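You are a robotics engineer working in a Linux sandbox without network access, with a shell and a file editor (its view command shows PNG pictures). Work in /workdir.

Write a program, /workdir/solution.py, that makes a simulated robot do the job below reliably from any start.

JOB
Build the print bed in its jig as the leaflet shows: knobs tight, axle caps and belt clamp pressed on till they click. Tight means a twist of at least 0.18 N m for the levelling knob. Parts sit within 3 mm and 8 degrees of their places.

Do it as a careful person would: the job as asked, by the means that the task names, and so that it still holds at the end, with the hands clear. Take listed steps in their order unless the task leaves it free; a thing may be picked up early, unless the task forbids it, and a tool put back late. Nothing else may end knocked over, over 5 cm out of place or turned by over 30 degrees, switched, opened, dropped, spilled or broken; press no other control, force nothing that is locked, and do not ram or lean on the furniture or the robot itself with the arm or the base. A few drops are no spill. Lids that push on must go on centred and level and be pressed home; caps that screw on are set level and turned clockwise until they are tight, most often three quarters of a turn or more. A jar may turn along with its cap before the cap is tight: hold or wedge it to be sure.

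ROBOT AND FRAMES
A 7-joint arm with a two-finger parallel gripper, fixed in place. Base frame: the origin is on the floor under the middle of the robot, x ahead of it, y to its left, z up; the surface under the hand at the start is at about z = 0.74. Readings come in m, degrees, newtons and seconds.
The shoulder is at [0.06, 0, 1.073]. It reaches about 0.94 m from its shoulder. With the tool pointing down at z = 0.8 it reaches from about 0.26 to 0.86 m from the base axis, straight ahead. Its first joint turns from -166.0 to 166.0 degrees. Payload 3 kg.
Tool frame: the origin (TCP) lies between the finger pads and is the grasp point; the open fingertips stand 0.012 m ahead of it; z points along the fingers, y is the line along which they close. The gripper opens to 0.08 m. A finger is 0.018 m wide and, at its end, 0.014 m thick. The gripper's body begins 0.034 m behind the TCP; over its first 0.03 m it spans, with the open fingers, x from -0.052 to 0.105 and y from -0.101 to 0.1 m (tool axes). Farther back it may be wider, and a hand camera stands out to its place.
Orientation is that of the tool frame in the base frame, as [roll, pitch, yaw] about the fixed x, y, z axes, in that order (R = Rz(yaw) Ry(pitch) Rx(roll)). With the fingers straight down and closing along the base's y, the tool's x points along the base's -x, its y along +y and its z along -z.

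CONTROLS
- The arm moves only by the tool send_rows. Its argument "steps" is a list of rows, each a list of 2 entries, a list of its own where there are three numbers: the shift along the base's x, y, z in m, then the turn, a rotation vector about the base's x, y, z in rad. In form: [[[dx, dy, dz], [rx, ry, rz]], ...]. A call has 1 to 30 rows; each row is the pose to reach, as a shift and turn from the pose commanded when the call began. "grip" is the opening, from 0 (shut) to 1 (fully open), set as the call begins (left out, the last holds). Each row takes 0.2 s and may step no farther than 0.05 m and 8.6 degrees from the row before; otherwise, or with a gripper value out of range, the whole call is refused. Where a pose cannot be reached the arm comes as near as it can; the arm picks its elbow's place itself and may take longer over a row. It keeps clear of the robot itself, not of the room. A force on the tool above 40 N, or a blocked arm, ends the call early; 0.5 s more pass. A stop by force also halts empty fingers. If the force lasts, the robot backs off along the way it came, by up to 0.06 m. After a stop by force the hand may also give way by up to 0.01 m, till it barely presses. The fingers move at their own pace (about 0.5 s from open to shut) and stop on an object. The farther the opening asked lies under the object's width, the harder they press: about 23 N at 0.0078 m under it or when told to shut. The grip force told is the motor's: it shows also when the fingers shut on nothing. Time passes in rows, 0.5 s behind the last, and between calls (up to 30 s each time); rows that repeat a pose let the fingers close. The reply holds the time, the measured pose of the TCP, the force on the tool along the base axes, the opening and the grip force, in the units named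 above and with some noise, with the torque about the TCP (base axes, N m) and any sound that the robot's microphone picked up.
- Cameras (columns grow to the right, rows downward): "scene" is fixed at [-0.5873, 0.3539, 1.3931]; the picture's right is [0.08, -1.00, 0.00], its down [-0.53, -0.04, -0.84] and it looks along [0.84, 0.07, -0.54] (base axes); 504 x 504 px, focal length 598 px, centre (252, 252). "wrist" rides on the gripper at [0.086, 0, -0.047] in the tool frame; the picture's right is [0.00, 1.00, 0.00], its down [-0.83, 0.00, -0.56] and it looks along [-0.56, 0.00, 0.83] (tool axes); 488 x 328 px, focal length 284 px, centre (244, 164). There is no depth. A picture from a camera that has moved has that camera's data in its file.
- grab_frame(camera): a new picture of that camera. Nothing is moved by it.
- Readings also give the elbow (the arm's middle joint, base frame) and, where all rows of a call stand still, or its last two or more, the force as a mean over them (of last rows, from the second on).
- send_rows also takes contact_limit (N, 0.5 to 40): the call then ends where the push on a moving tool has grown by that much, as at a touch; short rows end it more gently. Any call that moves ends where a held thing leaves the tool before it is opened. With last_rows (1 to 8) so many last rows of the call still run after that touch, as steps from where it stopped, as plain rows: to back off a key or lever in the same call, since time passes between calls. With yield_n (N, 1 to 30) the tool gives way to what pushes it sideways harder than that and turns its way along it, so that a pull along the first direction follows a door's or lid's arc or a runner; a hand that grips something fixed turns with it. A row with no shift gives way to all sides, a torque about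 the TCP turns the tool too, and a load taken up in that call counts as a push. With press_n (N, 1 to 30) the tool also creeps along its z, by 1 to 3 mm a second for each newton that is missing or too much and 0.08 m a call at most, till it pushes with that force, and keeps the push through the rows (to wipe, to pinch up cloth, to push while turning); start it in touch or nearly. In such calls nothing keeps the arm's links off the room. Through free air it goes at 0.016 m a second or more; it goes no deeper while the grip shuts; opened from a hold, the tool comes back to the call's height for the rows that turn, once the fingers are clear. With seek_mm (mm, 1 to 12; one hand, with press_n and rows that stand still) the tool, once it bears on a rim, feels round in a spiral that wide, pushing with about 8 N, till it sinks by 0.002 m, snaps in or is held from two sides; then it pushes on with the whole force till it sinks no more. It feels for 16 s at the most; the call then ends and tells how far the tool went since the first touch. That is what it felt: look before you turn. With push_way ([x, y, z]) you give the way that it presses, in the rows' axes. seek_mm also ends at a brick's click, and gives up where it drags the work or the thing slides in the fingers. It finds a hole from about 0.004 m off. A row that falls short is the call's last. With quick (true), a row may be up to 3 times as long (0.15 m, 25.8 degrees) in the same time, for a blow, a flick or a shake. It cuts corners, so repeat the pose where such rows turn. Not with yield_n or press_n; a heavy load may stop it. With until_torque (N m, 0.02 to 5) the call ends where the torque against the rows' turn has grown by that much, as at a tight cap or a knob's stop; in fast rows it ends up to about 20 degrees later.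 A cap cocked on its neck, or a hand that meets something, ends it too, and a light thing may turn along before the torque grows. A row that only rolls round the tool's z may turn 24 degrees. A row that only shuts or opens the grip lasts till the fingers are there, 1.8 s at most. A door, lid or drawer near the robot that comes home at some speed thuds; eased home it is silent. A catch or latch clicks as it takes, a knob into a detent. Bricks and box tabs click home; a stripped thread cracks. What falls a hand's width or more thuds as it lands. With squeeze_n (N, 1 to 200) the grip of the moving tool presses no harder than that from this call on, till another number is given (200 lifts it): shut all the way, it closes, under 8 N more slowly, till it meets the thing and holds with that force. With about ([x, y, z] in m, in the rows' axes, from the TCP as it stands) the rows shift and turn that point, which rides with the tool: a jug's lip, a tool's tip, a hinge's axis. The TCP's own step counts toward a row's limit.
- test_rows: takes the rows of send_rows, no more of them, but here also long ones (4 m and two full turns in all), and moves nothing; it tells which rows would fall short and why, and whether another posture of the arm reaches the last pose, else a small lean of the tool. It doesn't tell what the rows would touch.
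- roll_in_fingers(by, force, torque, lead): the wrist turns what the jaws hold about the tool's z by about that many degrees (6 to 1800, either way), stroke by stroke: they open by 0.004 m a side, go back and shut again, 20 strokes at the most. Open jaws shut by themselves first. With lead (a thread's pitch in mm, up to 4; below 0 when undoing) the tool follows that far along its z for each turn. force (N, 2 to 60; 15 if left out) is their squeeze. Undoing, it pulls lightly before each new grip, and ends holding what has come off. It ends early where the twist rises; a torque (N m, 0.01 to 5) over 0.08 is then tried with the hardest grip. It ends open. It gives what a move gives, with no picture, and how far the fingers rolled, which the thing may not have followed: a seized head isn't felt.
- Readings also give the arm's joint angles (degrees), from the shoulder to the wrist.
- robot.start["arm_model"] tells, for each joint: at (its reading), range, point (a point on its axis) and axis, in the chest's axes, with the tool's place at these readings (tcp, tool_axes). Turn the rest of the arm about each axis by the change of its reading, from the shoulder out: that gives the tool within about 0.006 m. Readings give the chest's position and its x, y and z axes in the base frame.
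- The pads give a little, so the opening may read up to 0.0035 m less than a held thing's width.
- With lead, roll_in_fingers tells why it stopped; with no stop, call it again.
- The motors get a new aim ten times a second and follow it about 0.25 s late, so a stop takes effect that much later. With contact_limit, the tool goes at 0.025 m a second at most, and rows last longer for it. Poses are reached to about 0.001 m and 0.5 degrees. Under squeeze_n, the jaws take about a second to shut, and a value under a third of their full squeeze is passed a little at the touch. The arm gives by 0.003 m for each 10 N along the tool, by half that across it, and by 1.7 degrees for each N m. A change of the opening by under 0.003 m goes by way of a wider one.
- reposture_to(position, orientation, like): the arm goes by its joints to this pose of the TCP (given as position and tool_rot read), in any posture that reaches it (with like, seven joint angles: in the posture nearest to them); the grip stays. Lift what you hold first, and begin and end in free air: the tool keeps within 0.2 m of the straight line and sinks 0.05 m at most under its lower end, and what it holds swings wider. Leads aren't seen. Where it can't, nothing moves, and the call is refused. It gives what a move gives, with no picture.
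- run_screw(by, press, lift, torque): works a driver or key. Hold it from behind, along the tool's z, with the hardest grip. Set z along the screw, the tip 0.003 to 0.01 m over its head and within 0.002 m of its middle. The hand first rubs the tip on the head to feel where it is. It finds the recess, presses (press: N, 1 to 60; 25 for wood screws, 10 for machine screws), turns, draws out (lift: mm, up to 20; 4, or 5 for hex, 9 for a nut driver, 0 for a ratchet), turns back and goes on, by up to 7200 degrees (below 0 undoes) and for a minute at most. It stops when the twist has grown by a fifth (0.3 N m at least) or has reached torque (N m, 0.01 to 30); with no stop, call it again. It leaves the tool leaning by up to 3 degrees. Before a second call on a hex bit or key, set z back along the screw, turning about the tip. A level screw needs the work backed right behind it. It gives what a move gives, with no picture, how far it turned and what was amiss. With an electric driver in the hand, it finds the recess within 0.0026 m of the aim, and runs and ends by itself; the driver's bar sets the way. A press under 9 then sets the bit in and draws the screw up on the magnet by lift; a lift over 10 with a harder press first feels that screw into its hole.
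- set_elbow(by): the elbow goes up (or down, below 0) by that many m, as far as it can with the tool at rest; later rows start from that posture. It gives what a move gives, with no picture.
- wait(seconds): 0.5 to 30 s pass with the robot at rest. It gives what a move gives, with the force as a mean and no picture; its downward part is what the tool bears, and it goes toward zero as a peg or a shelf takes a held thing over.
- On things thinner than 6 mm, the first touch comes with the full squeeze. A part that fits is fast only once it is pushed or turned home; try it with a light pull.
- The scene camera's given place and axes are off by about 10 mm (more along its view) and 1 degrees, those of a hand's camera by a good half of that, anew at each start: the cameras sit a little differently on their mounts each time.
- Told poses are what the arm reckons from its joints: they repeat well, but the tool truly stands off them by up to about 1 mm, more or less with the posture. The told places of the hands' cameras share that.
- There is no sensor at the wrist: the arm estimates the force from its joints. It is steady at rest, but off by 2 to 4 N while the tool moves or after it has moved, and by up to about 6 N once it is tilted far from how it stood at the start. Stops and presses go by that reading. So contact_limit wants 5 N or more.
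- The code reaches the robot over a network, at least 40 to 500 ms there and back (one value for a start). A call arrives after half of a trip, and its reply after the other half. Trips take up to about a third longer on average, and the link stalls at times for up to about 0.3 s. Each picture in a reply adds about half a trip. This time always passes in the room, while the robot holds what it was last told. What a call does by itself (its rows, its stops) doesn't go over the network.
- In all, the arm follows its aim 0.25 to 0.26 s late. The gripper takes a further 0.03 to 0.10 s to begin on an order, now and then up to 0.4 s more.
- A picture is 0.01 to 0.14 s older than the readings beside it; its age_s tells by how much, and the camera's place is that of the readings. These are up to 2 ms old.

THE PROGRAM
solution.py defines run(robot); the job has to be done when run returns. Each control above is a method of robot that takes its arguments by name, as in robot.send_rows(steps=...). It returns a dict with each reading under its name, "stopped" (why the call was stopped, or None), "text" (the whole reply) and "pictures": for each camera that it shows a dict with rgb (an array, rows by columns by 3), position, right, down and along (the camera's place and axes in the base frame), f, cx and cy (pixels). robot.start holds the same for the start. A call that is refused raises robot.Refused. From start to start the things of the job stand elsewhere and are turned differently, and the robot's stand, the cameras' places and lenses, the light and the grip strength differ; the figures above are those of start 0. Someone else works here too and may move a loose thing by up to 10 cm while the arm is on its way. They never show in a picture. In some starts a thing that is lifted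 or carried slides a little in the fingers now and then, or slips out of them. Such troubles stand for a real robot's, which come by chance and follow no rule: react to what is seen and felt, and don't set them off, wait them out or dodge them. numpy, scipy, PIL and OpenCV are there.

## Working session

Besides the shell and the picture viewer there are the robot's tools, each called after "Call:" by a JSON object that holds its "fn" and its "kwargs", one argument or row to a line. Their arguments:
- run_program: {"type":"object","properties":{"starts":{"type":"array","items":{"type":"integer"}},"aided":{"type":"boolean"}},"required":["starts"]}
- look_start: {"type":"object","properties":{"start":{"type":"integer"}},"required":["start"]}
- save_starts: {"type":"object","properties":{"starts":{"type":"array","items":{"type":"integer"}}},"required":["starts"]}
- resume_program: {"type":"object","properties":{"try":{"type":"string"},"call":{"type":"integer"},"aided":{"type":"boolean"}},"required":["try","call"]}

Start 0 reads:
time_s: 0.0
position: [0.4032, 0.2695, 0.9857]
tool_rot: [-180.0, 0.0, -180.0]
ft_force: [0.0, 0.0, 0.0]
ft_torque: [0.0, 0.0, 0.0]
gripper_width: 0.08
grasp_force: 0.0
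joint angles: [37.9, -12.1, 0.2, 146.0, 0.1, 46.2, 38.1]
elbow: [0.0709, 0.0089, 1.3991]
chest position: [0.0, -0.0001, 1.0728]
chest axes: [[1.0, 0.0, 0.0], [0.0, 1.0, 0.0], [0.0, 0.0, 1.0]]
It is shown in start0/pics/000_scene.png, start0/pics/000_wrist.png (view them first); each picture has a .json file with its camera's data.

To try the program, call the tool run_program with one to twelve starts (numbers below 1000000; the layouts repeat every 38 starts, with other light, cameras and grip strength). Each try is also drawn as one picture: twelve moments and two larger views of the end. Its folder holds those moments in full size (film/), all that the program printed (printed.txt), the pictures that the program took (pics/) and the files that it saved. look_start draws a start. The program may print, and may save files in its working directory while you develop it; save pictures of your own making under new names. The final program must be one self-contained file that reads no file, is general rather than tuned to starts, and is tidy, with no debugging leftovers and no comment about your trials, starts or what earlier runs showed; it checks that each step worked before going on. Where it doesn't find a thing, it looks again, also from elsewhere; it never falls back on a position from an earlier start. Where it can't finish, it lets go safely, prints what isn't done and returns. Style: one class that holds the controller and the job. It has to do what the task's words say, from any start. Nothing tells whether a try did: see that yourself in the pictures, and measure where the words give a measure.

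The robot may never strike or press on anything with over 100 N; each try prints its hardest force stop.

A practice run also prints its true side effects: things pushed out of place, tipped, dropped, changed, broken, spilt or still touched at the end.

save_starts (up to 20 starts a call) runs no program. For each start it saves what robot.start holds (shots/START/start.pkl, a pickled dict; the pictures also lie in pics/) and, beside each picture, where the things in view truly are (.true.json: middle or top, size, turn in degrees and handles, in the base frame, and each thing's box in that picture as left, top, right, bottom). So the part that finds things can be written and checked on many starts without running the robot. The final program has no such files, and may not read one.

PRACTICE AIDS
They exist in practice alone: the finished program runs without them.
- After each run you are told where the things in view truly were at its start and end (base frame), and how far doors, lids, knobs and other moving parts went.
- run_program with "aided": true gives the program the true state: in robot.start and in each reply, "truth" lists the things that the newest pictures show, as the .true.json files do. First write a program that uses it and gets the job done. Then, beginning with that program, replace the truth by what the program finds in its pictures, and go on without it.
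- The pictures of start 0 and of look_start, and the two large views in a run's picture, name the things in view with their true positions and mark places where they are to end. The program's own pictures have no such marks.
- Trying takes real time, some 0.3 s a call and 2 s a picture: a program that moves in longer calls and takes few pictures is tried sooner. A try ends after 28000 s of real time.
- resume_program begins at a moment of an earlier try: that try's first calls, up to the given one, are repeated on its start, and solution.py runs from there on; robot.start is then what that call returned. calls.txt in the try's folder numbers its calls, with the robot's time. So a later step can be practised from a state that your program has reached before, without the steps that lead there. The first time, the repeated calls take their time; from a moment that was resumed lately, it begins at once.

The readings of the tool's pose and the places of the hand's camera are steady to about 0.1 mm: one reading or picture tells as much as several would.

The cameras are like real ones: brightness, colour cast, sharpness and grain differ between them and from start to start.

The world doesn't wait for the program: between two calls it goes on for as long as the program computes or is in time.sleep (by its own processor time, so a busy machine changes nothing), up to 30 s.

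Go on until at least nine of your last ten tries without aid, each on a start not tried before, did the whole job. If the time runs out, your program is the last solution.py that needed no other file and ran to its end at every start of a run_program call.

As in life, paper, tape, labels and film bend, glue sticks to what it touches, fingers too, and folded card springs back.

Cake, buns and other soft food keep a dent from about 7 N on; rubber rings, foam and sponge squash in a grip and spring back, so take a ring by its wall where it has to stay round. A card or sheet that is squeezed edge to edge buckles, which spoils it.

```bash
cd /workdir; ls -laR . | head -50; for f in start0/pics/*.json; do echo $f; cat $f; echo; done; nproc; free -g; python3 -V
```

```text
.:
total 16
drwxr-xr-x  4 agent agent 4096 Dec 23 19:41 .
drwxr-xr-x 22 root  root  4096 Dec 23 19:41 ..
drwxr-xr-x  2 agent agent 4096 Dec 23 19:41 pics
drwxr-xr-x  3 agent agent 4096 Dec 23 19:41 start0

./pics:
total 8
drwxr-xr-x 2 agent agent 4096 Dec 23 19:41 .
drwxr-xr-x 4 agent agent 4096 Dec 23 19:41 ..

./start0:
total 12
drwxr-xr-x 3 agent agent 4096 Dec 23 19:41 .
drwxr-xr-x 4 agent agent 4096 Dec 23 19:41 ..
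drwxr-xr-x 2 agent agent 4096 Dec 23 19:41 pics

./start0/pics:
total 612
drwxr-xr-x 2 agent agent   4096 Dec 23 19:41 .
drwxr-xr-x 3 agent agent   4096 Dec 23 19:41 ..
-rw-r--r-- 1 agent agent    198 Jan  1  1970 000_scene.json
-rw-r--r-- 1 agent agent 389816 Jan  1  1970 000_scene.png
-rw-r--r-- 1 agent agent    195 Jan  1  1970 000_wrist.json
-rw-r--r-- 1 agent agent 214732 Jan  1  1970 000_wrist.png
start0/pics/000_scene.json
{"position": [-0.5873, 0.3539, 1.3931], "right": [0.0823, -0.9966, 0.0], "down": [-0.534, -0.0441, -0.8443], "along": [0.8415, 0.0695, -0.5358], "f": 598.1, "cx": 252.0, "cy": 252.0, "age_s": 0.043}
start0/pics/000_wrist.json
{"position": [0.3167, 0.2697, 1.0332], "right": [-0.0017, 1.0, -0.0003], "down": [0.8273, 0.0016, 0.5617], "along": [0.5617, 0.0007, -0.8274], "f": 283.8, "cx": 244.0, "cy": 164.0, "age_s": 0.04}
2
               total        used        free      shared  buff/cache   available
Mem:               3           0           3           0           0           3
Swap:              0           0           0
Python 3.13.15
```

View /workdir/start0/pics/000_scene.png

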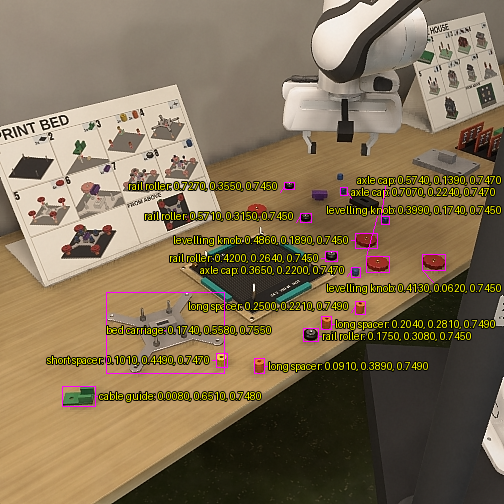

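View /workdir/start0/pics/000_wrist.png

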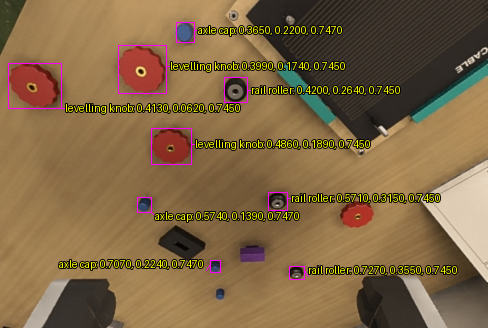

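Call:
{"fn": "save_starts", "kwargs": {
  "starts": [0,1,2,3,4,5,6,7,8,9,10,11,12,13,14,15,16,17,18,19]
}}

```text
shots/0: start.pkl, pics/000_scene.true.json, pics/000_wrist.true.json
shots/1: start.pkl, pics/000_scene.true.json, pics/000_wrist.true.json
shots/2: start.pkl, pics/000_scene.true.json, pics/000_wrist.true.json
shots/3: start.pkl, pics/000_scene.true.json, pics/000_wrist.true.json
shots/4: start.pkl, pics/000_scene.true.json, pics/000_wrist.true.json
shots/5: start.pkl, pics/000_scene.true.json, pics/000_wrist.true.json
shots/6: start.pkl, pics/000_scene.true.json, pics/000_wrist.true.json
shots/7: start.pkl, pics/000_scene.true.json, pics/000_wrist.true.json
shots/8: start.pkl, pics/000_scene.true.json, pics/000_wrist.true.json
shots/9: start.pkl, pics/000_scene.true.json, pics/000_wrist.true.json
shots/10: start.pkl, pics/000_scene.true.json, pics/000_wrist.true.json
shots/11: start.pkl, pics/000_scene.true.json, pics/000_wrist.true.json
shots/12: start.pkl, pics/000_scene.true.json, pics/000_wrist.true.json
shots/13: start.pkl, pics/000_scene.true.json, pics/000_wrist.true.json
shots/14: start.pkl, pics/000_scene.true.json, pics/000_wrist.true.json
shots/15: start.pkl, pics/000_scene.true.json, pics/000_wrist.true.json
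shots/16: start.pkl, pics/000_scene.true.json, pics/000_wrist.true.json
shots/17: start.pkl, pics/000_scene.true.json, pics/000_wrist.true.json
shots/18: start.pkl, pics/000_scene.true.json, pics/000_wrist.true.json
shots/19: start.pkl, pics/000_scene.true.json, pics/000_wrist.true.json
```

```bash
cd /workdir; ls -R shots/0; cat shots/0/pics/000_scene.true.json; echo; cat shots/0/pics/000_wrist.true.json; python3 -c "
import pickle
d=pickle.load(open('shots/0/start.pkl','rb'))
for k,v in d.items():
    if k=='pictures':
        for c,p in v.items(): print(c,{a:(b if a!='rgb' else b.shape) for a,b in p.items()})
    else: print(k,v)
"; pip list 2>/dev/null
```

```text
shots/0:
pics
start.pkl

shots/0/pics:
000_scene.json
000_scene.png
000_scene.true.json
000_wrist.json
000_wrist.png
000_wrist.true.json
{"time_s": 0.0, "things": [{"name": "cable guide", "centre": [0.008, 0.651, 0.748], "size": [0.022, 0.043, 0.016], "yaw": -173.0, "tilt": 0, "foot_top_z": [0.74, 0.756], "box": [62, 386, 95, 406]}, {"name": "long spacer", "centre": [0.25, 0.221, 0.749], "size": [0.016, 0.016, 0.018], "yaw": 15.0, "tilt": 0, "foot_top_z": [0.74, 0.758], "box": [355, 301, 365, 314]}, {"name": "long spacer", "centre": [0.091, 0.389, 0.749], "size": [0.016, 0.016, 0.018], "yaw": 160.0, "tilt": 0, "foot_top_z": [0.74, 0.758], "box": [254, 358, 264, 373]}, {"name": "long spacer", "centre": [0.204, 0.281, 0.749], "size": [0.016, 0.016, 0.018], "yaw": 150.0, "tilt": 0, "foot_top_z": [0.74, 0.758], "box": [321, 316, 331, 329]}, {"name": "short spacer", "centre": [0.101, 0.449, 0.747], "size": [0.016, 0.016, 0.014], "yaw": 71.0, "tilt": 0, "foot_top_z": [0.74, 0.754], "box": [216, 353, 227, 367]}, {"name": "bed carriage", "centre": [0.174, 0.558, 0.755], "size": [0.16, 0.16, 0.03], "yaw": -149.0,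 "tilt": 0, "foot_top_z": [0.74, 0.769], "box": [106, 292, 224, 373]}, {"name": "rail roller", "centre": [0.727, 0.355, 0.745], "size": [0.024, 0.024, 0.011], "yaw": -81.0, "tilt": 0, "foot_top_z": [0.74, 0.751], "box": [284, 182, 294, 189]}, {"name": "rail roller", "centre": [0.571, 0.315, 0.745], "size": [0.024, 0.024, 0.011], "yaw": 126.0, "tilt": 0, "foot_top_z": [0.74, 0.751], "box": [300, 213, 311, 222]}, {"name": "rail roller", "centre": [0.175, 0.308, 0.745], "size": [0.024, 0.024, 0.011], "yaw": -128.0, "tilt": 0, "foot_top_z": [0.74, 0.751], "box": [303, 328, 318, 341]}, {"name": "rail roller", "centre": [0.42, 0.264, 0.745], "size": [0.024, 0.024, 0.011], "yaw": 39.0, "tilt": 0, "foot_top_z": [0.74, 0.751], "box": [325, 251, 337, 261]}, {"name": "levelling knob", "centre": [0.413, 0.062, 0.745], "size": [0.044, 0.044, 0.01], "yaw": -144.0, "tilt": 0, "foot_top_z": [0.74, 0.75], "box": [422, 254, 445, 270]}, {"name": "axle cap", "centre": [0.707, 0.224, 0.747], "size": [0.015, 0.015, 0.013], "yaw": 107.0, "tilt": 0, "foot_top_z": [0.74, 0.753], "box": [340, 187, 347, 195]}, {"name": "levelling knob", "centre": [0.399, 0.174, 0.745], "size": [0.044, 0.044, 0.01], "yaw": 123.0, "tilt": 0, "foot_top_z": [0.74, 0.75], "box": [366, 256, 389, 272]}, {"name": "axle cap", "centre": [0.574, 0.139, 0.747], "size": [0.015, 0.015, 0.013], "yaw": -55.0, "tilt": 0, "foot_top_z": [0.74, 0.753], "box": [381, 216, 389, 224]}, {"name": "levelling knob", "centre": [0.486, 0.189, 0.745], "size": [0.044, 0.044, 0.01], "yaw": 58.0, "tilt": 0, "foot_top_z": [0.74, 0.75], "box": [355, 233, 377, 248]}, {"name": "axle cap", "centre": [0.365, 0.22, 0.747], "size": [0.015, 0.015, 0.013], "yaw": -57.0, "tilt": 0, "foot_top_z": [0.74, 0.753], "box": [351, 267, 360, 277]}]}
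{"time_s": 0.0, "things": [{"name": "cable guide", "centre": [0.008, 0.651, 0.748], "size": [0.022, 0.043, 0.016], "yaw": -173.0, "tilt": 0, "foot_top_z": [0.74, 0.756]}, {"name": "long spacer", "centre": [0.25, 0.221, 0.749], "size": [0.016, 0.016, 0.018], "yaw": 15.0, "tilt": 0, "foot_top_z": [0.74, 0.758]}, {"name": "long spacer", "centre": [0.091, 0.389, 0.749], "size": [0.016, 0.016, 0.018], "yaw": 160.0, "tilt": 0, "foot_top_z": [0.74, 0.758]}, {"name": "long spacer", "centre": [0.204, 0.281, 0.749], "size": [0.016, 0.016, 0.018], "yaw": 150.0, "tilt": 0, "foot_top_z": [0.74, 0.758]}, {"name": "short spacer", "centre": [0.101, 0.449, 0.747], "size": [0.016, 0.016, 0.014], "yaw": 71.0, "tilt": 0, "foot_top_z": [0.74, 0.754]}, {"name": "bed carriage", "centre": [0.174, 0.558, 0.755], "size": [0.16, 0.16, 0.03], "yaw": -149.0, "tilt": 0, "foot_top_z": [0.74, 0.769]}, {"name": "rail roller", "centre": [0.727, 0.355, 0.745], "size": [0.024, 0.024, 0.011], "yaw": -81.0, "tilt": 0, "foot_top_z": [0.74, 0.751], "box": [289, 266, 304, 279]}, {"name": "rail roller", "centre": [0.571, 0.315, 0.745], "size": [0.024, 0.024, 0.011], "yaw": 126.0, "tilt": 0, "foot_top_z": [0.74, 0.751], "box": [268, 192, 287, 210]}, {"name": "rail roller", "centre": [0.175, 0.308, 0.745], "size": [0.024, 0.024, 0.011], "yaw": -128.0, "tilt": 0, "foot_top_z": [0.74, 0.751]}, {"name": "rail roller", "centre": [0.42, 0.264, 0.745], "size": [0.024, 0.024, 0.011], "yaw": 39.0, "tilt": 0, "foot_top_z": [0.74, 0.751], "box": [224, 77, 247, 102]}, {"name": "levelling knob", "centre": [0.413, 0.062, 0.745], "size": [0.044, 0.044, 0.01], "yaw": -144.0, "tilt": 0, "foot_top_z": [0.74, 0.75], "box": [8, 63, 61, 108]}, {"name": "axle cap", "centre": [0.707, 0.224, 0.747], "size": [0.015, 0.015, 0.013], "yaw":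 107.0, "tilt": 0, "foot_top_z": [0.74, 0.753], "box": [210, 260, 220, 272]}, {"name": "levelling knob", "centre": [0.399, 0.174, 0.745], "size": [0.044, 0.044, 0.01], "yaw": 123.0, "tilt": 0, "foot_top_z": [0.74, 0.75], "box": [118, 45, 166, 93]}, {"name": "axle cap", "centre": [0.574, 0.139, 0.747], "size": [0.015, 0.015, 0.013], "yaw": -55.0, "tilt": 0, "foot_top_z": [0.74, 0.753], "box": [137, 197, 151, 212]}, {"name": "levelling knob", "centre": [0.486, 0.189, 0.745], "size": [0.044, 0.044, 0.01], "yaw": 58.0, "tilt": 0, "foot_top_z": [0.74, 0.75], "box": [151, 128, 191, 164]}, {"name": "axle cap", "centre": [0.365, 0.22, 0.747], "size": [0.015, 0.015, 0.013], "yaw": -57.0, "tilt": 0, "foot_top_z": [0.74, 0.753], "box": [176, 22, 194, 42]}]}stopped None
text time_s: 0.0
position: [0.4032, 0.2695, 0.9857]
tool_rot: [-180.0, 0.0, -180.0]
ft_force: [0.0, 0.0, 0.0]
ft_torque: [0.0, 0.0, 0.0]
gripper_width: 0.08
grasp_force: 0.0
joint angles: [37.9, -12.1, 0.2, 146.0, 0.1, 46.2, 38.1]
elbow: [0.0709, 0.0089, 1.3991]
chest position: [0.0, -0.0001, 1.0728]
chest axes: [[1.0, 0.0, 0.0], [0.0, 1.0, 0.0], [0.0, 0.0, 1.0]]
time_s 0.0
position [0.4032, 0.2695, 0.9857]
tool_rot [-180.0, 0.0, -180.0]
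ft_force [0.0, 0.0, 0.0]
ft_torque [0.0, 0.0, 0.0]
gripper_width 0.08
grasp_force 0.0
joint angles [37.9, -12.1, 0.2, 146.0, 0.1, 46.2, 38.1]
elbow [0.0709, 0.0089, 1.3991]
chest position [0.0, -0.0001, 1.0728]
chest axes [[1.0, 0.0, 0.0], [0.0, 1.0, 0.0], [0.0, 0.0, 1.0]]
scene {'position': array([-0.5873,  0.3539,  1.3931]), 'right': array([ 0.0823, -0.9966,  0.    ]), 'down': array([-0.534 , -0.0441, -0.8443]), 'along': array([ 0.8415,  0.0695, -0.5358]), 'f': 598.1, 'cx': 252.0, 'cy': 252.0, 'age_s': 0.043, 'rgb': (504, 504, 3)}
wrist {'position': array([0.3167, 0.2697, 1.0332]), 'right': array([-1.7e-03,  1.0e+00, -3.0e-04]), 'down': array([0.8273, 0.0016, 0.5617]), 'along': array([ 5.617e-01,  7.000e-04, -8.274e-01]), 'f': 283.8, 'cx': 244.0, 'cy': 164.0, 'age_s': 0.04, 'rgb': (328, 488, 3)}
arm_model {'at': [37.94, -12.12, 0.22, 145.96, 0.05, 46.15, 38.08], 'range': [[-164.0, 164.0], [-99.0, 99.0], [-164.0, 164.0], [6.0, 174.0], [-164.0, 164.0], [-33.0, 179.0], [-209.0, 119.0]], 'point': [[0.06, 0.0, 0.0], [0.06, 0.0, 0.0], [0.0077, -0.0408, 0.309], [0.0711, 0.009, 0.3263], [0.3339, 0.2153, 0.1198], [0.3339, 0.2153, 0.1198], [0.4032, 0.2696, 0.0128]], 'axis': [[0.0, 0.0, 1.0], [-0.6148, 0.7887, 0.0], [-0.1656, -0.1291, 0.9777], [-0.6177, 0.7864, -0.0008], [0.5675, 0.4451, -0.6927], [-0.6172, 0.7868, -0.0002], [0.0001, -0.0001, -1.0]], 'slides': [False, False, False, False, False, False, False], 'tcp': [0.4032, 0.2696, -0.0872], 'tool_axes': [[-1.0, -0.0005, -0.0001], [-0.0005, 1.0, -0.0001], [0.0001, -0.0001, -1.0]]}
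```

Call:
{"fn": "save_starts", "kwargs": {
  "starts": [20,21,22,23,24,25,26,27,28,29,30,31,32,33,34,35,36,37]
}}

```text
shots/20: start.pkl, pics/000_scene.true.json, pics/000_wrist.true.json
shots/21: start.pkl, pics/000_scene.true.json, pics/000_wrist.true.json
shots/22: start.pkl, pics/000_scene.true.json, pics/000_wrist.true.json
shots/23: start.pkl, pics/000_scene.true.json, pics/000_wrist.true.json
shots/24: start.pkl, pics/000_scene.true.json, pics/000_wrist.true.json
shots/25: start.pkl, pics/000_scene.true.json, pics/000_wrist.true.json
shots/26: start.pkl, pics/000_scene.true.json, pics/000_wrist.true.json
shots/27: start.pkl, pics/000_scene.true.json, pics/000_wrist.true.json
shots/28: start.pkl, pics/000_scene.true.json, pics/000_wrist.true.json
shots/29: start.pkl, pics/000_scene.true.json, pics/000_wrist.true.json
shots/30: start.pkl, pics/000_scene.true.json, pics/000_wrist.true.json
shots/31: start.pkl, pics/000_scene.true.json, pics/000_wrist.true.json
shots/32: start.pkl, pics/000_scene.true.json, pics/000_wrist.true.json
shots/33: start.pkl, pics/000_scene.true.json, pics/000_wrist.true.json
shots/34: start.pkl, pics/000_scene.true.json, pics/000_wrist.true.json
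shots/35: start.pkl, pics/000_scene.true.json, pics/000_wrist.true.json
shots/36: start.pkl, pics/000_scene.true.json, pics/000_wrist.true.json
shots/37: start.pkl, pics/000_scene.true.json, pics/000_wrist.true.json
```

```bash
cd /workdir; mkdir -p v; python3 -c "
import pickle, numpy as np, cv2
from PIL import Image
for g in range(0,38,6):
    ims=[]
    for s in range(g,min(g+6,38)):
        d=pickle.load(open(f'shots/{s}/start.pkl','rb'))
        im=d['scene']['rgb'].copy()
        cv2.putText(im,str(s),(5,20),0,0.7,(255,255,0),2)
        ims.append(im)
    while len(ims)<6: ims.append(ims[0]*0)
    Image.fromarray(np.vstack([np.hstack(ims[:3]),np.hstack(ims[3:])])).save(f'v/sc{g}.png')
d=pickle.load(open(f'shots/0/start.pkl','rb'))
Image.fromarray(d['scene']['rgb']).crop((0,80,250,300)).resize((1250,1100),Image.LANCZOS).save('v/leaf0.png')
"; python3 -c "
import numpy,scipy,cv2,PIL;print(numpy.__version__,scipy.__version__,cv2.__version__,PIL.__version__)"; python3 -c "import torch" ; python3 -c "import sklearn"; python3 -c "import matplotlib"; which gcc cc
```

```text
2.3.5 1.16.1 4.12.0 12.3.0Traceback (most recent call last):
  File "<string>", line 8, in <module>
    im=d['scene']['rgb'].copy()
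       ~^^^^^^^^^
KeyError: 'scene'
Traceback (most recent call last):
  File "<string>", line 1, in <module>
    import torch
ModuleNotFoundError: No module named 'torch'
Traceback (most recent call last):
  File "<string>", line 1, in <module>
    import sklearn
ModuleNotFoundError: No module named 'sklearn'
Traceback (most recent call last):
  File "<string>", line 1, in <module>
    import matplotlib
ModuleNotFoundError: No module named 'matplotlib'
which: no gcc in (/usr/local/sbin:/usr/local/bin:/usr/sbin:/usr/bin:/sbin:/bin)
which: no cc in (/usr/local/sbin:/usr/local/bin:/usr/sbin:/usr/bin:/sbin:/bin)
```

View /workdir/v/leaf0.png

```text
The path /workdir/v/leaf0.png does not exist. Please provide a valid path.
```

View /workdir/v/sc0.png

```text
The path /workdir/v/sc0.png does not exist. Please provide a valid path.
```

```bash
cd /workdir; mkdir -p v; python3 -c "
import pickle, numpy as np, cv2
from PIL import Image
d=pickle.load(open(f'shots/0/start.pkl','rb'))
print(d.keys())
for g in range(0,38,6):
    ims=[]
    for s in range(g,min(g+6,38)):
        d=pickle.load(open(f'shots/{s}/start.pkl','rb'))
        im=d['pictures']['scene']['rgb'].copy()
        cv2.putText(im,str(s),(5,20),0,0.7,(255,255,0),2)
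        ims.append(im)
    while len(ims)<6: ims.append(ims[0]*0)
    Image.fromarray(np.vstack([np.hstack(ims[:3]),np.hstack(ims[3:])])).save(f'v/sc{g}.png')
d=pickle.load(open(f'shots/0/start.pkl','rb'))
Image.fromarray(d['pictures']['scene']['rgb']).crop((0,80,250,300)).resize((1250,1100),Image.LANCZOS).save('v/leaf0.png')
"
```

```text
dict_keys(['stopped', 'text', 'time_s', 'position', 'tool_rot', 'ft_force', 'ft_torque', 'gripper_width', 'grasp_force', 'joint angles', 'elbow', 'chest position', 'chest axes', 'pictures', 'arm_model'])
```

View /workdir/v/leaf0.png

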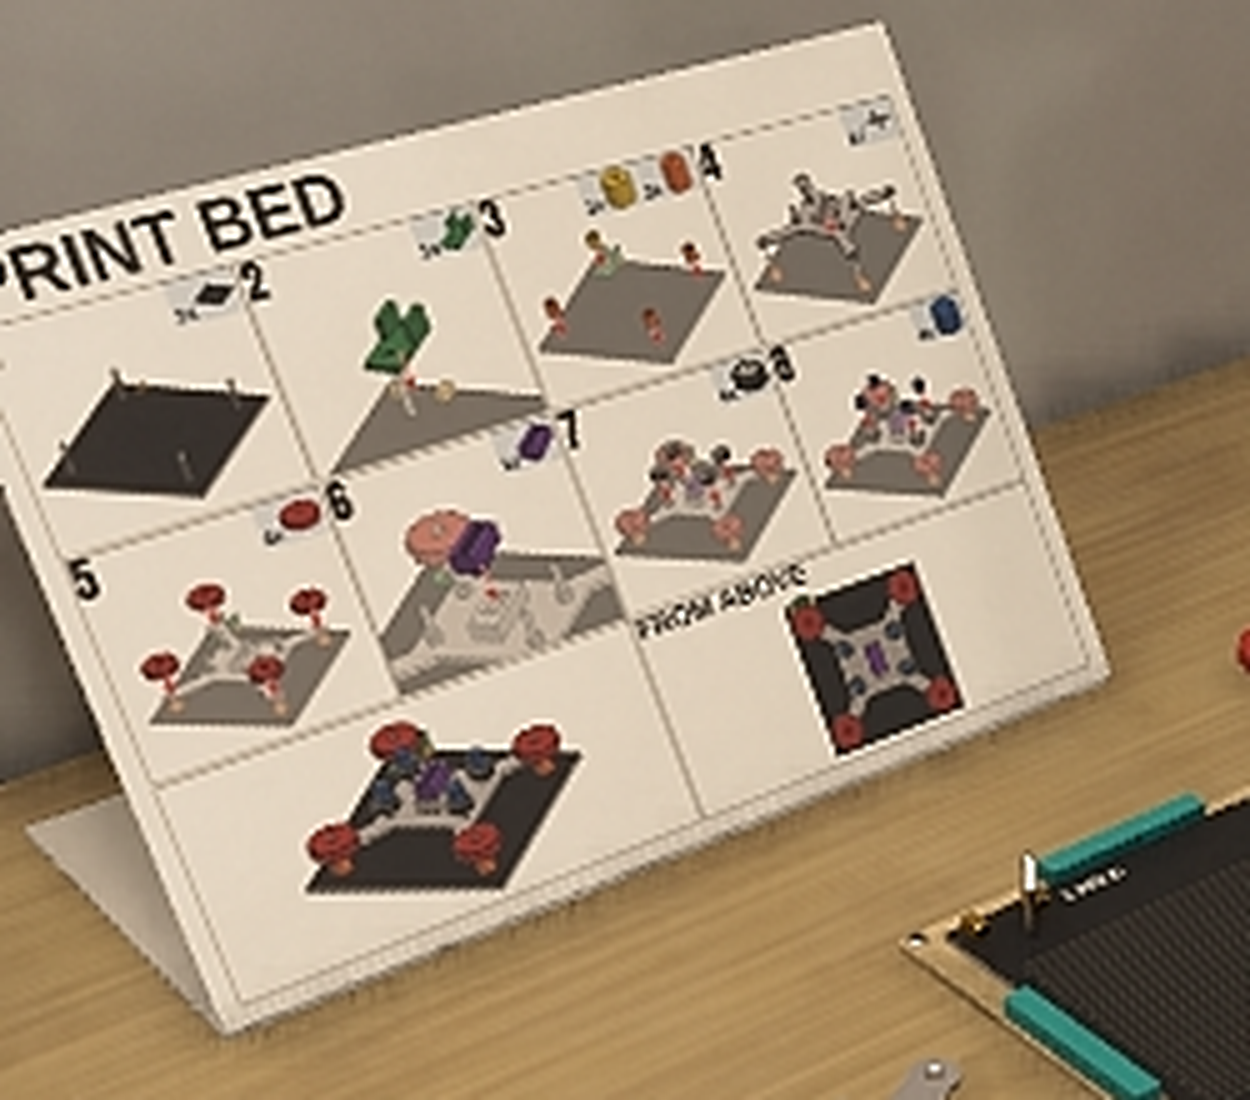

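View /workdir/v/sc0.png

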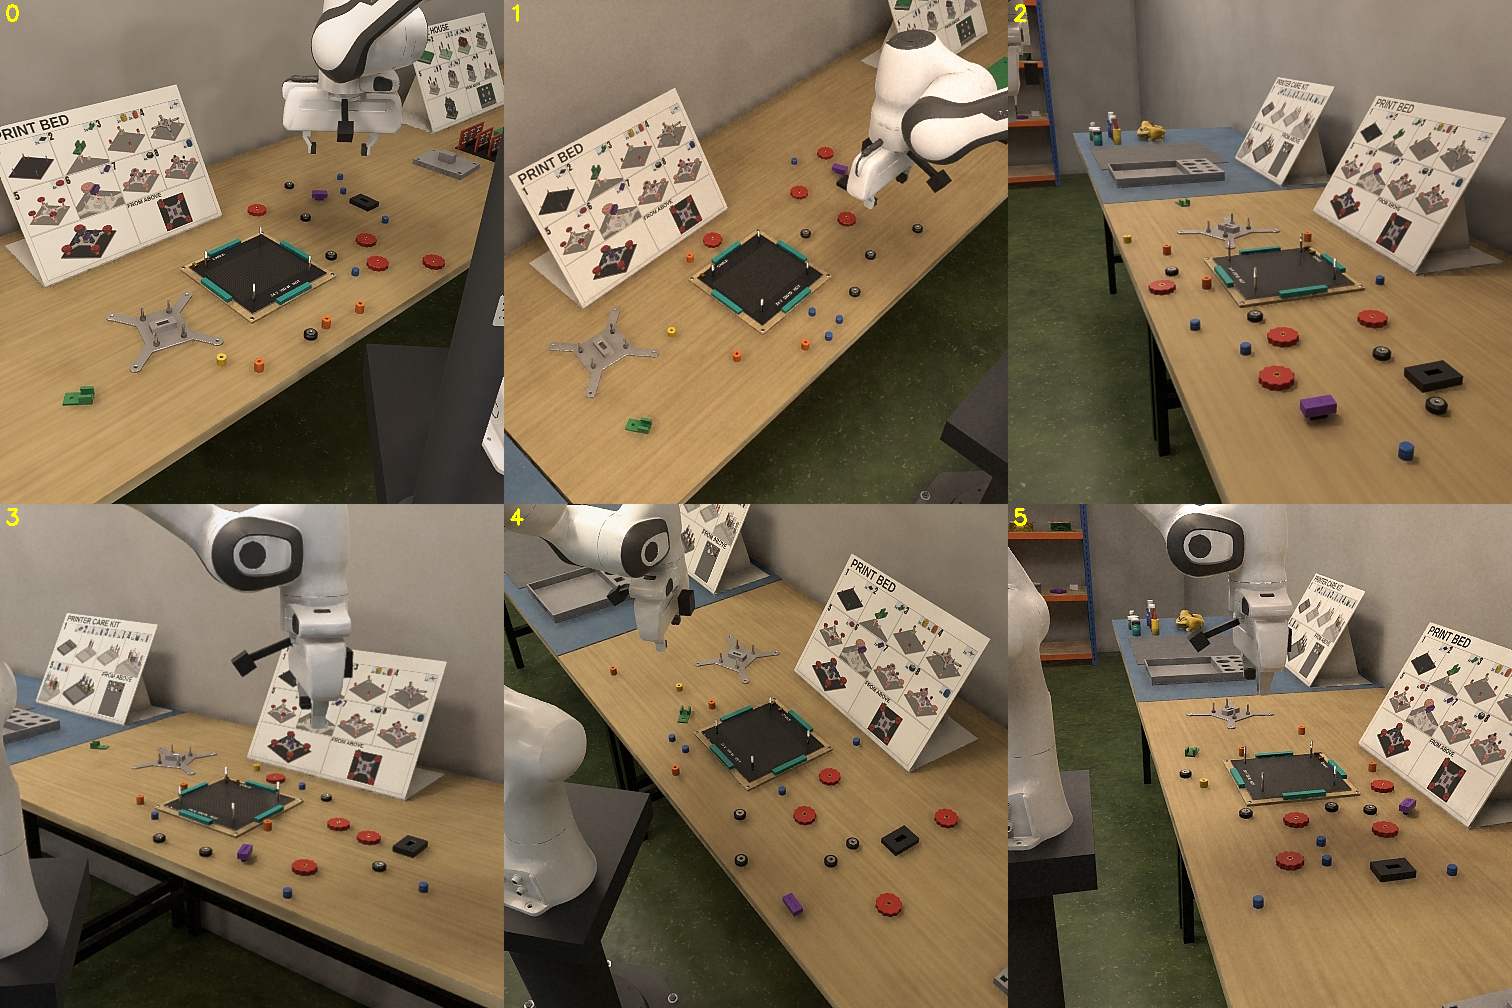

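```bash
cd /workdir; python3 -c "
import json,pickle,collections
for s in range(38):
    t=json.load(open(f'shots/{s}/pics/000_scene.true.json'))
    d=pickle.load(open(f'shots/{s}/start.pkl','rb'))
    c=collections.Counter(x['name'] for x in t['things'])
    print(s,d['position'],d['tool_rot'],d['chest position'],d['pictures']['scene']['position'],round(d['pictures']['scene']['f']),round(d['pictures']['wrist']['f']), len(t['things']), set(x['foot_top_z'][0] for x in t['things']))
names={}
for s in range(38):
    t=json.load(open(f'shots/{s}/pics/000_scene.true.json'))
    for x in t['things']:
        names.setdefault(x['name'],[]).append((s,x))
for n,l in names.items():
    print(n,len(l),set(tuple(x['size']) for s,x in l),set(x['tilt'] for s,x in l), set(k for s,x in l for k in x))
"
```

```text
0 [0.4032, 0.2695, 0.9857] [-180.0, 0.0, -180.0] [0.0, -0.0001, 1.0728] [-0.5873  0.3539  1.3931] 598 284 16 {0.74}
1 [0.433, 0.0854, 1.0431] [180.0, 0.1, 180.0] [0.0, 0.0001, 1.0731] [-0.0502  0.937   1.814 ] 692 284 16 {0.74}
2 [0.2292, 0.388, 1.0029] [-180.0, 0.0, -180.0] [0.0001, -0.0001, 1.073] [ 0.2615 -0.7665  1.1314] 597 284 16 {0.74}
3 [0.5132, 0.0251, 1.0446] [180.0, 0.0, -179.9] [0.0001, -0.0002, 1.073] [ 0.3318 -0.8893  1.2996] 692 284 16 {0.74}
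4 [0.1783, 0.3926, 1.0084] [180.0, 0.0, 180.0] [0.0, -0.0001, 1.0731] [ 0.5671 -0.6621  1.6933] 671 284 16 {0.74}
5 [0.4351, -0.0558, 0.9845] [180.0, 0.0, 180.0] [-0.0001, -0.0, 1.0731] [ 0.17   -1.1101  1.2739] 692 284 16 {0.74}
6 [0.3734, 0.1594, 1.0053] [180.0, 0.0, -179.9] [0.0001, 0.0001, 1.073] [ 0.8631 -0.2772  1.1386] 539 284 16 {0.74}
7 [0.4796, 0.1791, 1.0863] [-180.0, 0.0, -180.0] [0.0, -0.0003, 1.073] [ 0.1543 -0.6128  1.5411] 494 284 16 {0.74}
8 [0.3751, -0.3417, 1.0108] [-180.0, 0.0, -180.0] [0.0, -0.0, 1.0729] [-0.1003  0.8966  1.1699] 692 284 16 {0.74}
9 [0.0045, 0.4162, 1.0752] [-180.0, 0.0, -180.0] [0.0001, 0.0, 1.073] [-0.3355  0.75    1.4588] 551 284 16 {0.74}
10 [0.4416, 0.1113, 1.0714] [-179.8, 0.0, 180.0] [-0.0, -0.0002, 1.073] [0.1937 0.7662 1.5924] 580 284 16 {0.74}
11 [0.4284, 0.0962, 1.04] [180.0, 0.0, -179.9] [-0.0002, 0.0001, 1.0731] [-0.4619  0.5658  1.5283] 564 284 16 {0.74}
12 [0.4378, 0.2092, 1.0071] [180.0, 0.0, -180.0] [0.0001, 0.0001, 1.0731] [-0.3477  0.5142  1.5622] 480 284 16 {0.74}
13 [0.3293, 0.4524, 1.0782] [180.0, 0.0, -180.0] [0.0, 0.0001, 1.073] [0.3978 0.9515 1.385 ] 464 284 16 {0.74}
14 [0.2578, 0.3248, 1.0162] [-179.9, -0.1, 180.0] [-0.0001, -0.0, 1.073] [ 0.8116 -0.6942  1.5366] 692 284 16 {0.74}
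15 [0.4207, -0.1108, 1.0547] [180.0, 0.0, -179.9] [-0.0001, -0.0001, 1.0731] [0.1899 0.8939 1.3993] 522 284 16 {0.74}
16 [0.1564, 0.4067, 1.0847] [-179.9, 0.0, -180.0] [-0.0002, -0.0001, 1.0731] [ 0.8416 -0.2898  1.3657] 537 284 16 {0.74}
17 [0.3714, 0.3884, 1.0486] [-179.9, 0.0, 180.0] [-0.0001, -0.0001, 1.0728] [-0.5328  0.5585  1.2705] 615 284 16 {0.74}
18 [0.4158, 0.2499, 1.0111] [180.0, 0.0, 179.9] [-0.0002, -0.0001, 1.0731] [-0.4104  0.4235  1.515 ] 543 284 16 {0.74}
19 [0.2891, 0.423, 1.0437] [180.0, 0.0, -179.9] [-0.0, -0.0001, 1.073] [-0.5589  0.8167  1.1905] 590 284 16 {0.74}
20 [0.4243, 0.3653, 0.9802] [-180.0, 0.0, -180.0] [0.0001, -0.0002, 1.0731] [-0.4278  0.6061  1.6174] 552 284 16 {0.74}
21 [0.1959, 0.3732, 1.0862] [-179.9, 0.0, -180.0] [-0.0, 0.0002, 1.0727] [ 0.6463 -0.2011  1.5319] 460 284 16 {0.74}
22 [0.4331, 0.0633, 0.9803] [180.0, 0.0, 180.0] [-0.0001, -0.0001, 1.0729] [-0.186   0.6211  1.5922] 537 284 16 {0.74}
23 [0.1473, -0.3937, 1.0493] [-179.9, 0.1, 179.9] [0.0, -0.0002, 1.0729] [0.6304 0.6918 1.819 ] 692 284 16 {0.74}
24 [0.1397, 0.4293, 1.073] [-180.0, 0.1, -179.9] [0.0002, -0.0001, 1.073] [ 0.698  -0.2989  1.4857] 502 284 16 {0.74}
25 [-0.0327, 0.414, 1.0764] [-179.9, 0.0, 179.9] [-0.0, 0.0, 1.0731] [ 0.4952 -0.4983  1.2153] 518 284 16 {0.74}
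26 [0.0993, 0.3642, 1.0833] [-180.0, 0.0, -180.0] [0.0001, 0.0, 1.073] [-0.3978  0.8339  1.4231] 519 284 16 {0.74}
27 [0.4566, 0.0449, 1.0044] [-180.0, 0.0, -180.0] [-0.0002, -0.0001, 1.073] [0.0457 1.3001 1.2936] 692 284 16 {0.74}
28 [0.246, 0.3035, 1.0174] [-180.0, 0.0, -179.9] [-0.0002, -0.0001, 1.0729] [-0.0718 -1.0628  1.1748] 692 284 16 {0.74}
29 [0.4307, 0.1551, 1.0171] [-180.0, 0.0, 180.0] [0.0, -0.0001, 1.073] [ 0.2264 -0.6766  1.483 ] 503 284 16 {0.74}
30 [0.452, -0.0633, 1.0785] [179.9, 0.0, 179.8] [-0.0, 0.0003, 1.0731] [0.0887 0.7356 1.5612] 582 284 16 {0.74}
31 [0.5023, 0.1754, 1.0387] [-180.0, 0.2, -179.8] [0.0, 0.0, 1.0732] [-0.3239  0.8319  1.5232] 513 284 16 {0.74}
32 [0.1643, 0.5155, 1.0269] [-180.0, 0.0, -180.0] [0.0, 0.0, 1.073] [-0.6183  0.4259  1.1387] 523 284 16 {0.74}
33 [0.4703, -0.0936, 1.0198] [180.0, 0.0, 180.0] [-0.0, -0.0, 1.0731] [0.078  0.9686 1.1974] 548 284 16 {0.74}
34 [0.3614, 0.4276, 1.0592] [180.0, 0.0, 180.0] [-0.0, 0.0001, 1.0731] [-0.227   0.8472  1.3616] 508 284 16 {0.74}
35 [0.4839, 0.0265, 1.0434] [180.0, 0.0, 180.0] [0.0, -0.0, 1.073] [-0.0054  1.1054  1.5791] 692 284 16 {0.74}
36 [0.5002, 0.2306, 1.0032] [-179.9, -0.1, -179.9] [0.0001, 0.0, 1.073] [-0.0606 -0.8953  1.6061] 692 284 16 {0.74}
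37 [0.443, 0.1826, 1.0219] [-180.0, 0.0, 179.9] [0.0002, 0.0, 1.073] [ 0.2566 -0.5268  1.1251] 534 284 16 {0.74}
cable guide 38 {(0.022, 0.043, 0.016)} {0} {'foot_top_z', 'name', 'box', 'tilt', 'yaw', 'size', 'centre'}
long spacer 114 {(0.016, 0.016, 0.018)} {0} {'foot_top_z', 'name', 'box', 'tilt', 'yaw', 'size', 'centre'}
short spacer 38 {(0.016, 0.016, 0.014)} {0} {'foot_top_z', 'name', 'box', 'tilt', 'yaw', 'size', 'centre'}
bed carriage 38 {(0.16, 0.16, 0.03)} {0} {'foot_top_z', 'name', 'box', 'tilt', 'yaw', 'size', 'centre'}
rail roller 152 {(0.024, 0.024, 0.011)} {0} {'foot_top_z', 'name', 'box', 'tilt', 'yaw', 'size', 'centre'}
levelling knob 114 {(0.044, 0.044, 0.01)} {0} {'foot_top_z', 'name', 'box', 'tilt', 'yaw', 'size', 'centre'}
axle cap 114 {(0.015, 0.015, 0.013)} {0} {'foot_top_z', 'name', 'box', 'tilt', 'yaw', 'size', 'centre'}
```

View /workdir/v/sc6.png

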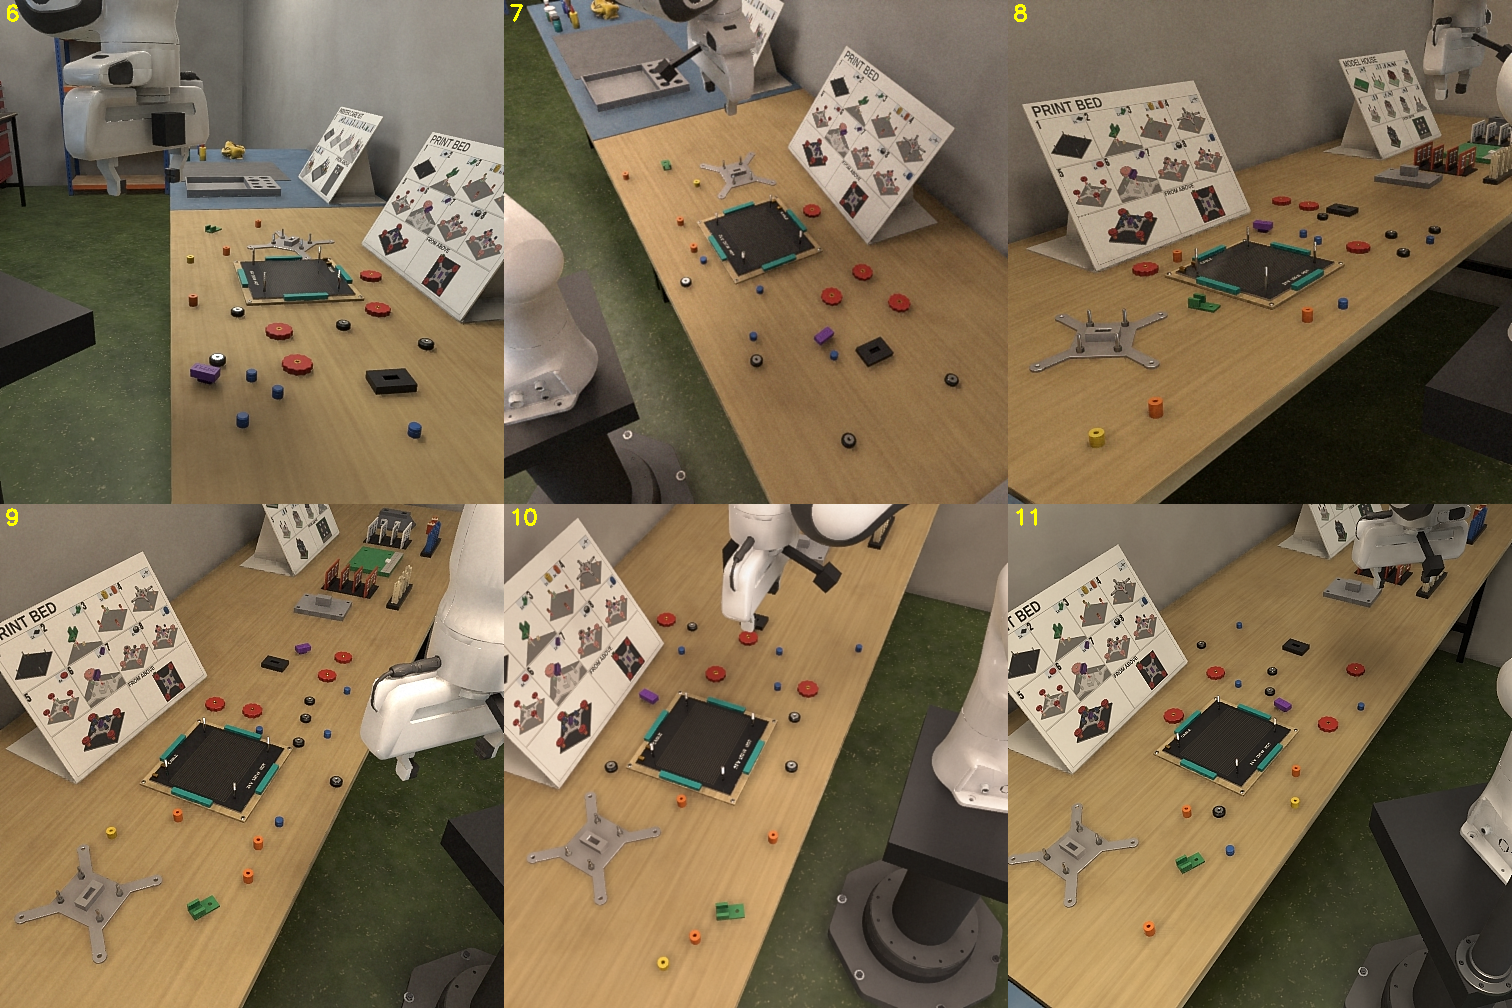

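```bash
cd /workdir; python3 -c "
import json,pickle,collections,numpy as np
for s in range(38):
    t=json.load(open(f'shots/{s}/pics/000_scene.true.json'))['things']
    P=np.array([x['centre'][:2] for x in t]); 
    r=np.hypot(P[:,0]-.06,P[:,1]); a=np.degrees(np.arctan2(P[:,1],P[:,0]-.06))
    D=np.linalg.norm(P[:,None]-P[None],axis=2)+np.eye(len(P))
    c=[x for x in t if x['name']=='bed carriage'][0]
    g=[x for x in t if x['name']=='cable guide'][0]
    print(s,'r',r.min().round(2),r.max().round(2),'ang',a.min().round(),a.max().round(),'mind',D.min().round(3),'car',c['centre'][:2],c['yaw'],'guide',g['centre'][:2],g['yaw'])
"
```

```text
0 r 0.29 0.76 ang 10.0 95.0 mind 0.04 car [0.174, 0.558] -149.0 guide [0.008, 0.651] -173.0
1 r 0.42 0.86 ang -21.0 51.0 mind 0.048 car [0.73, 0.534] -97.0 guide [0.551, 0.596] 121.0
2 r 0.4 0.83 ang -34.0 51.0 mind 0.061 car [0.624, 0.398] -150.0 guide [0.582, 0.645] -170.0
3 r 0.35 0.82 ang 3.0 86.0 mind 0.08 car [0.312, 0.695] -114.0 guide [0.12, 0.819] 75.0
4 r 0.31 0.73 ang 3.0 101.0 mind 0.048 car [0.231, 0.707] 69.0 guide [0.164, 0.462] 3.0
5 r 0.32 0.69 ang -46.0 48.0 mind 0.055 car [0.513, 0.505] -56.0 guide [0.378, 0.265] 158.0
6 r 0.41 0.81 ang 15.0 94.0 mind 0.073 car [0.227, 0.738] -173.0 guide [0.009, 0.708] -177.0
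7 r 0.29 0.7 ang -42.0 61.0 mind 0.042 car [0.598, 0.377] 86.0 guide [0.444, 0.5] 172.0
8 r 0.3 0.75 ang -46.0 57.0 mind 0.046 car [0.559, 0.357] 129.0 guide [0.518, 0.198] -78.0
9 r 0.44 0.83 ang 21.0 84.0 mind 0.063 car [0.203, 0.817] -135.0 guide [0.132, 0.661] 15.0
10 r 0.33 0.69 ang -40.0 57.0 mind 0.058 car [0.612, 0.407] -98.0 guide [0.359, 0.43] -61.0
11 r 0.38 0.83 ang 23.0 95.0 mind 0.058 car [0.179, 0.75] 132.0 guide [0.109, 0.561] 21.0
12 r 0.42 0.8 ang 2.0 97.0 mind 0.053 car [0.216, 0.474] 140.0 guide [0.055, 0.679] 42.0
13 r 0.4 0.85 ang -28.0 51.0 mind 0.048 car [0.621, 0.471] 85.0 guide [0.651, 0.331] -96.0
14 r 0.37 0.81 ang 11.0 86.0 mind 0.045 car [0.283, 0.776] -56.0 guide [0.149, 0.572] 83.0
15 r 0.34 0.78 ang -36.0 53.0 mind 0.073 car [0.608, 0.436] 100.0 guide [0.426, 0.445] 37.0
16 r 0.4 0.78 ang 17.0 87.0 mind 0.051 car [0.263, 0.749] 49.0 guide [0.185, 0.492] 171.0
17 r 0.36 0.83 ang 1.0 87.0 mind 0.055 car [0.099, 0.654] 132.0 guide [0.219, 0.407] 93.0
18 r 0.41 0.78 ang 23.0 90.0 mind 0.061 car [0.142, 0.744] -144.0 guide [0.056, 0.621] 60.0
19 r 0.41 0.83 ang 21.0 94.0 mind 0.045 car [0.209, 0.817] -24.0 guide [0.007, 0.815] 23.0
20 r 0.35 0.77 ang 11.0 98.0 mind 0.041 car [0.121, 0.64] -53.0 guide [-0.009, 0.763] 161.0
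21 r 0.35 0.79 ang 12.0 108.0 mind 0.058 car [0.178, 0.7] -138.0 guide [0.012, 0.789] 141.0
22 r 0.39 0.77 ang 4.0 85.0 mind 0.037 car [0.25, 0.672] -102.0 guide [0.281, 0.493] -62.0
23 r 0.31 0.78 ang -79.0 10.0 mind 0.042 car [0.794, -0.039] -50.0 guide [0.706, -0.128] 137.0
24 r 0.31 0.71 ang 13.0 98.0 mind 0.045 car [0.19, 0.671] -134.0 guide [0.188, 0.428] -32.0
25 r 0.3 0.8 ang 10.0 86.0 mind 0.074 car [0.214, 0.613] 144.0 guide [0.125, 0.384] 38.0
26 r 0.46 0.82 ang 16.0 92.0 mind 0.048 car [0.296, 0.763] 27.0 guide [0.086, 0.63] 134.0
27 r 0.31 0.79 ang -52.0 58.0 mind 0.058 car [0.595, 0.284] 169.0 guide [0.458, 0.397] 68.0
28 r 0.29 0.77 ang -33.0 53.0 mind 0.057 car [0.685, 0.453] 71.0 guide [0.431, 0.498] -148.0
29 r 0.25 0.72 ang -42.0 52.0 mind 0.059 car [0.37, 0.391] -17.0 guide [0.585, 0.488] -79.0
30 r 0.41 0.87 ang -34.0 50.0 mind 0.05 car [0.669, 0.367] -77.0 guide [0.533, 0.236] -83.0
31 r 0.44 0.83 ang 16.0 95.0 mind 0.047 car [0.185, 0.704] -55.0 guide [0.041, 0.787] -37.0
32 r 0.31 0.82 ang 3.0 97.0 mind 0.057 car [0.206, 0.582] 135.0 guide [-0.009, 0.589] 151.0
33 r 0.33 0.68 ang -24.0 60.0 mind 0.049 car [0.52, 0.393] 102.0 guide [0.361, 0.516] -110.0
34 r 0.48 0.86 ang 5.0 85.0 mind 0.059 car [0.294, 0.757] 52.0 guide [0.256, 0.52] -86.0
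35 r 0.31 0.74 ang -45.0 57.0 mind 0.053 car [0.633, 0.435] 168.0 guide [0.345, 0.447] -113.0
36 r 0.28 0.74 ang -44.0 52.0 mind 0.05 car [0.626, 0.479] -132.0 guide [0.445, 0.499] 88.0
37 r 0.35 0.75 ang 13.0 92.0 mind 0.055 car [0.034, 0.74] 166.0 guide [0.197, 0.577] 63.0
```

Call:
{"fn": "look_start", "kwargs": {
  "start": 2
}}

```text
time_s: 0.0
position: [0.2292, 0.388, 1.0029]
tool_rot: [-180.0, 0.0, -180.0]
ft_force: [0.0, 0.0, 0.0]
ft_torque: [0.0, 0.0, 0.0]
gripper_width: 0.0799
grasp_force: 0.1
joint angles: [66.3, -16.2, 0.2, 147.1, 0.1, 49.1, 66.4]
elbow: [0.0558, -0.008, 1.3991]
chest position: [0.0001, -0.0001, 1.073]
chest axes: [[1.0, 0.0004, 0.0], [-0.0004, 1.0, 0.0], [0.0, 0.0, 1.0]]
pictures: runs/003_start2/pics/000_scene.png, runs/003_start2/pics/000_wrist.png
```

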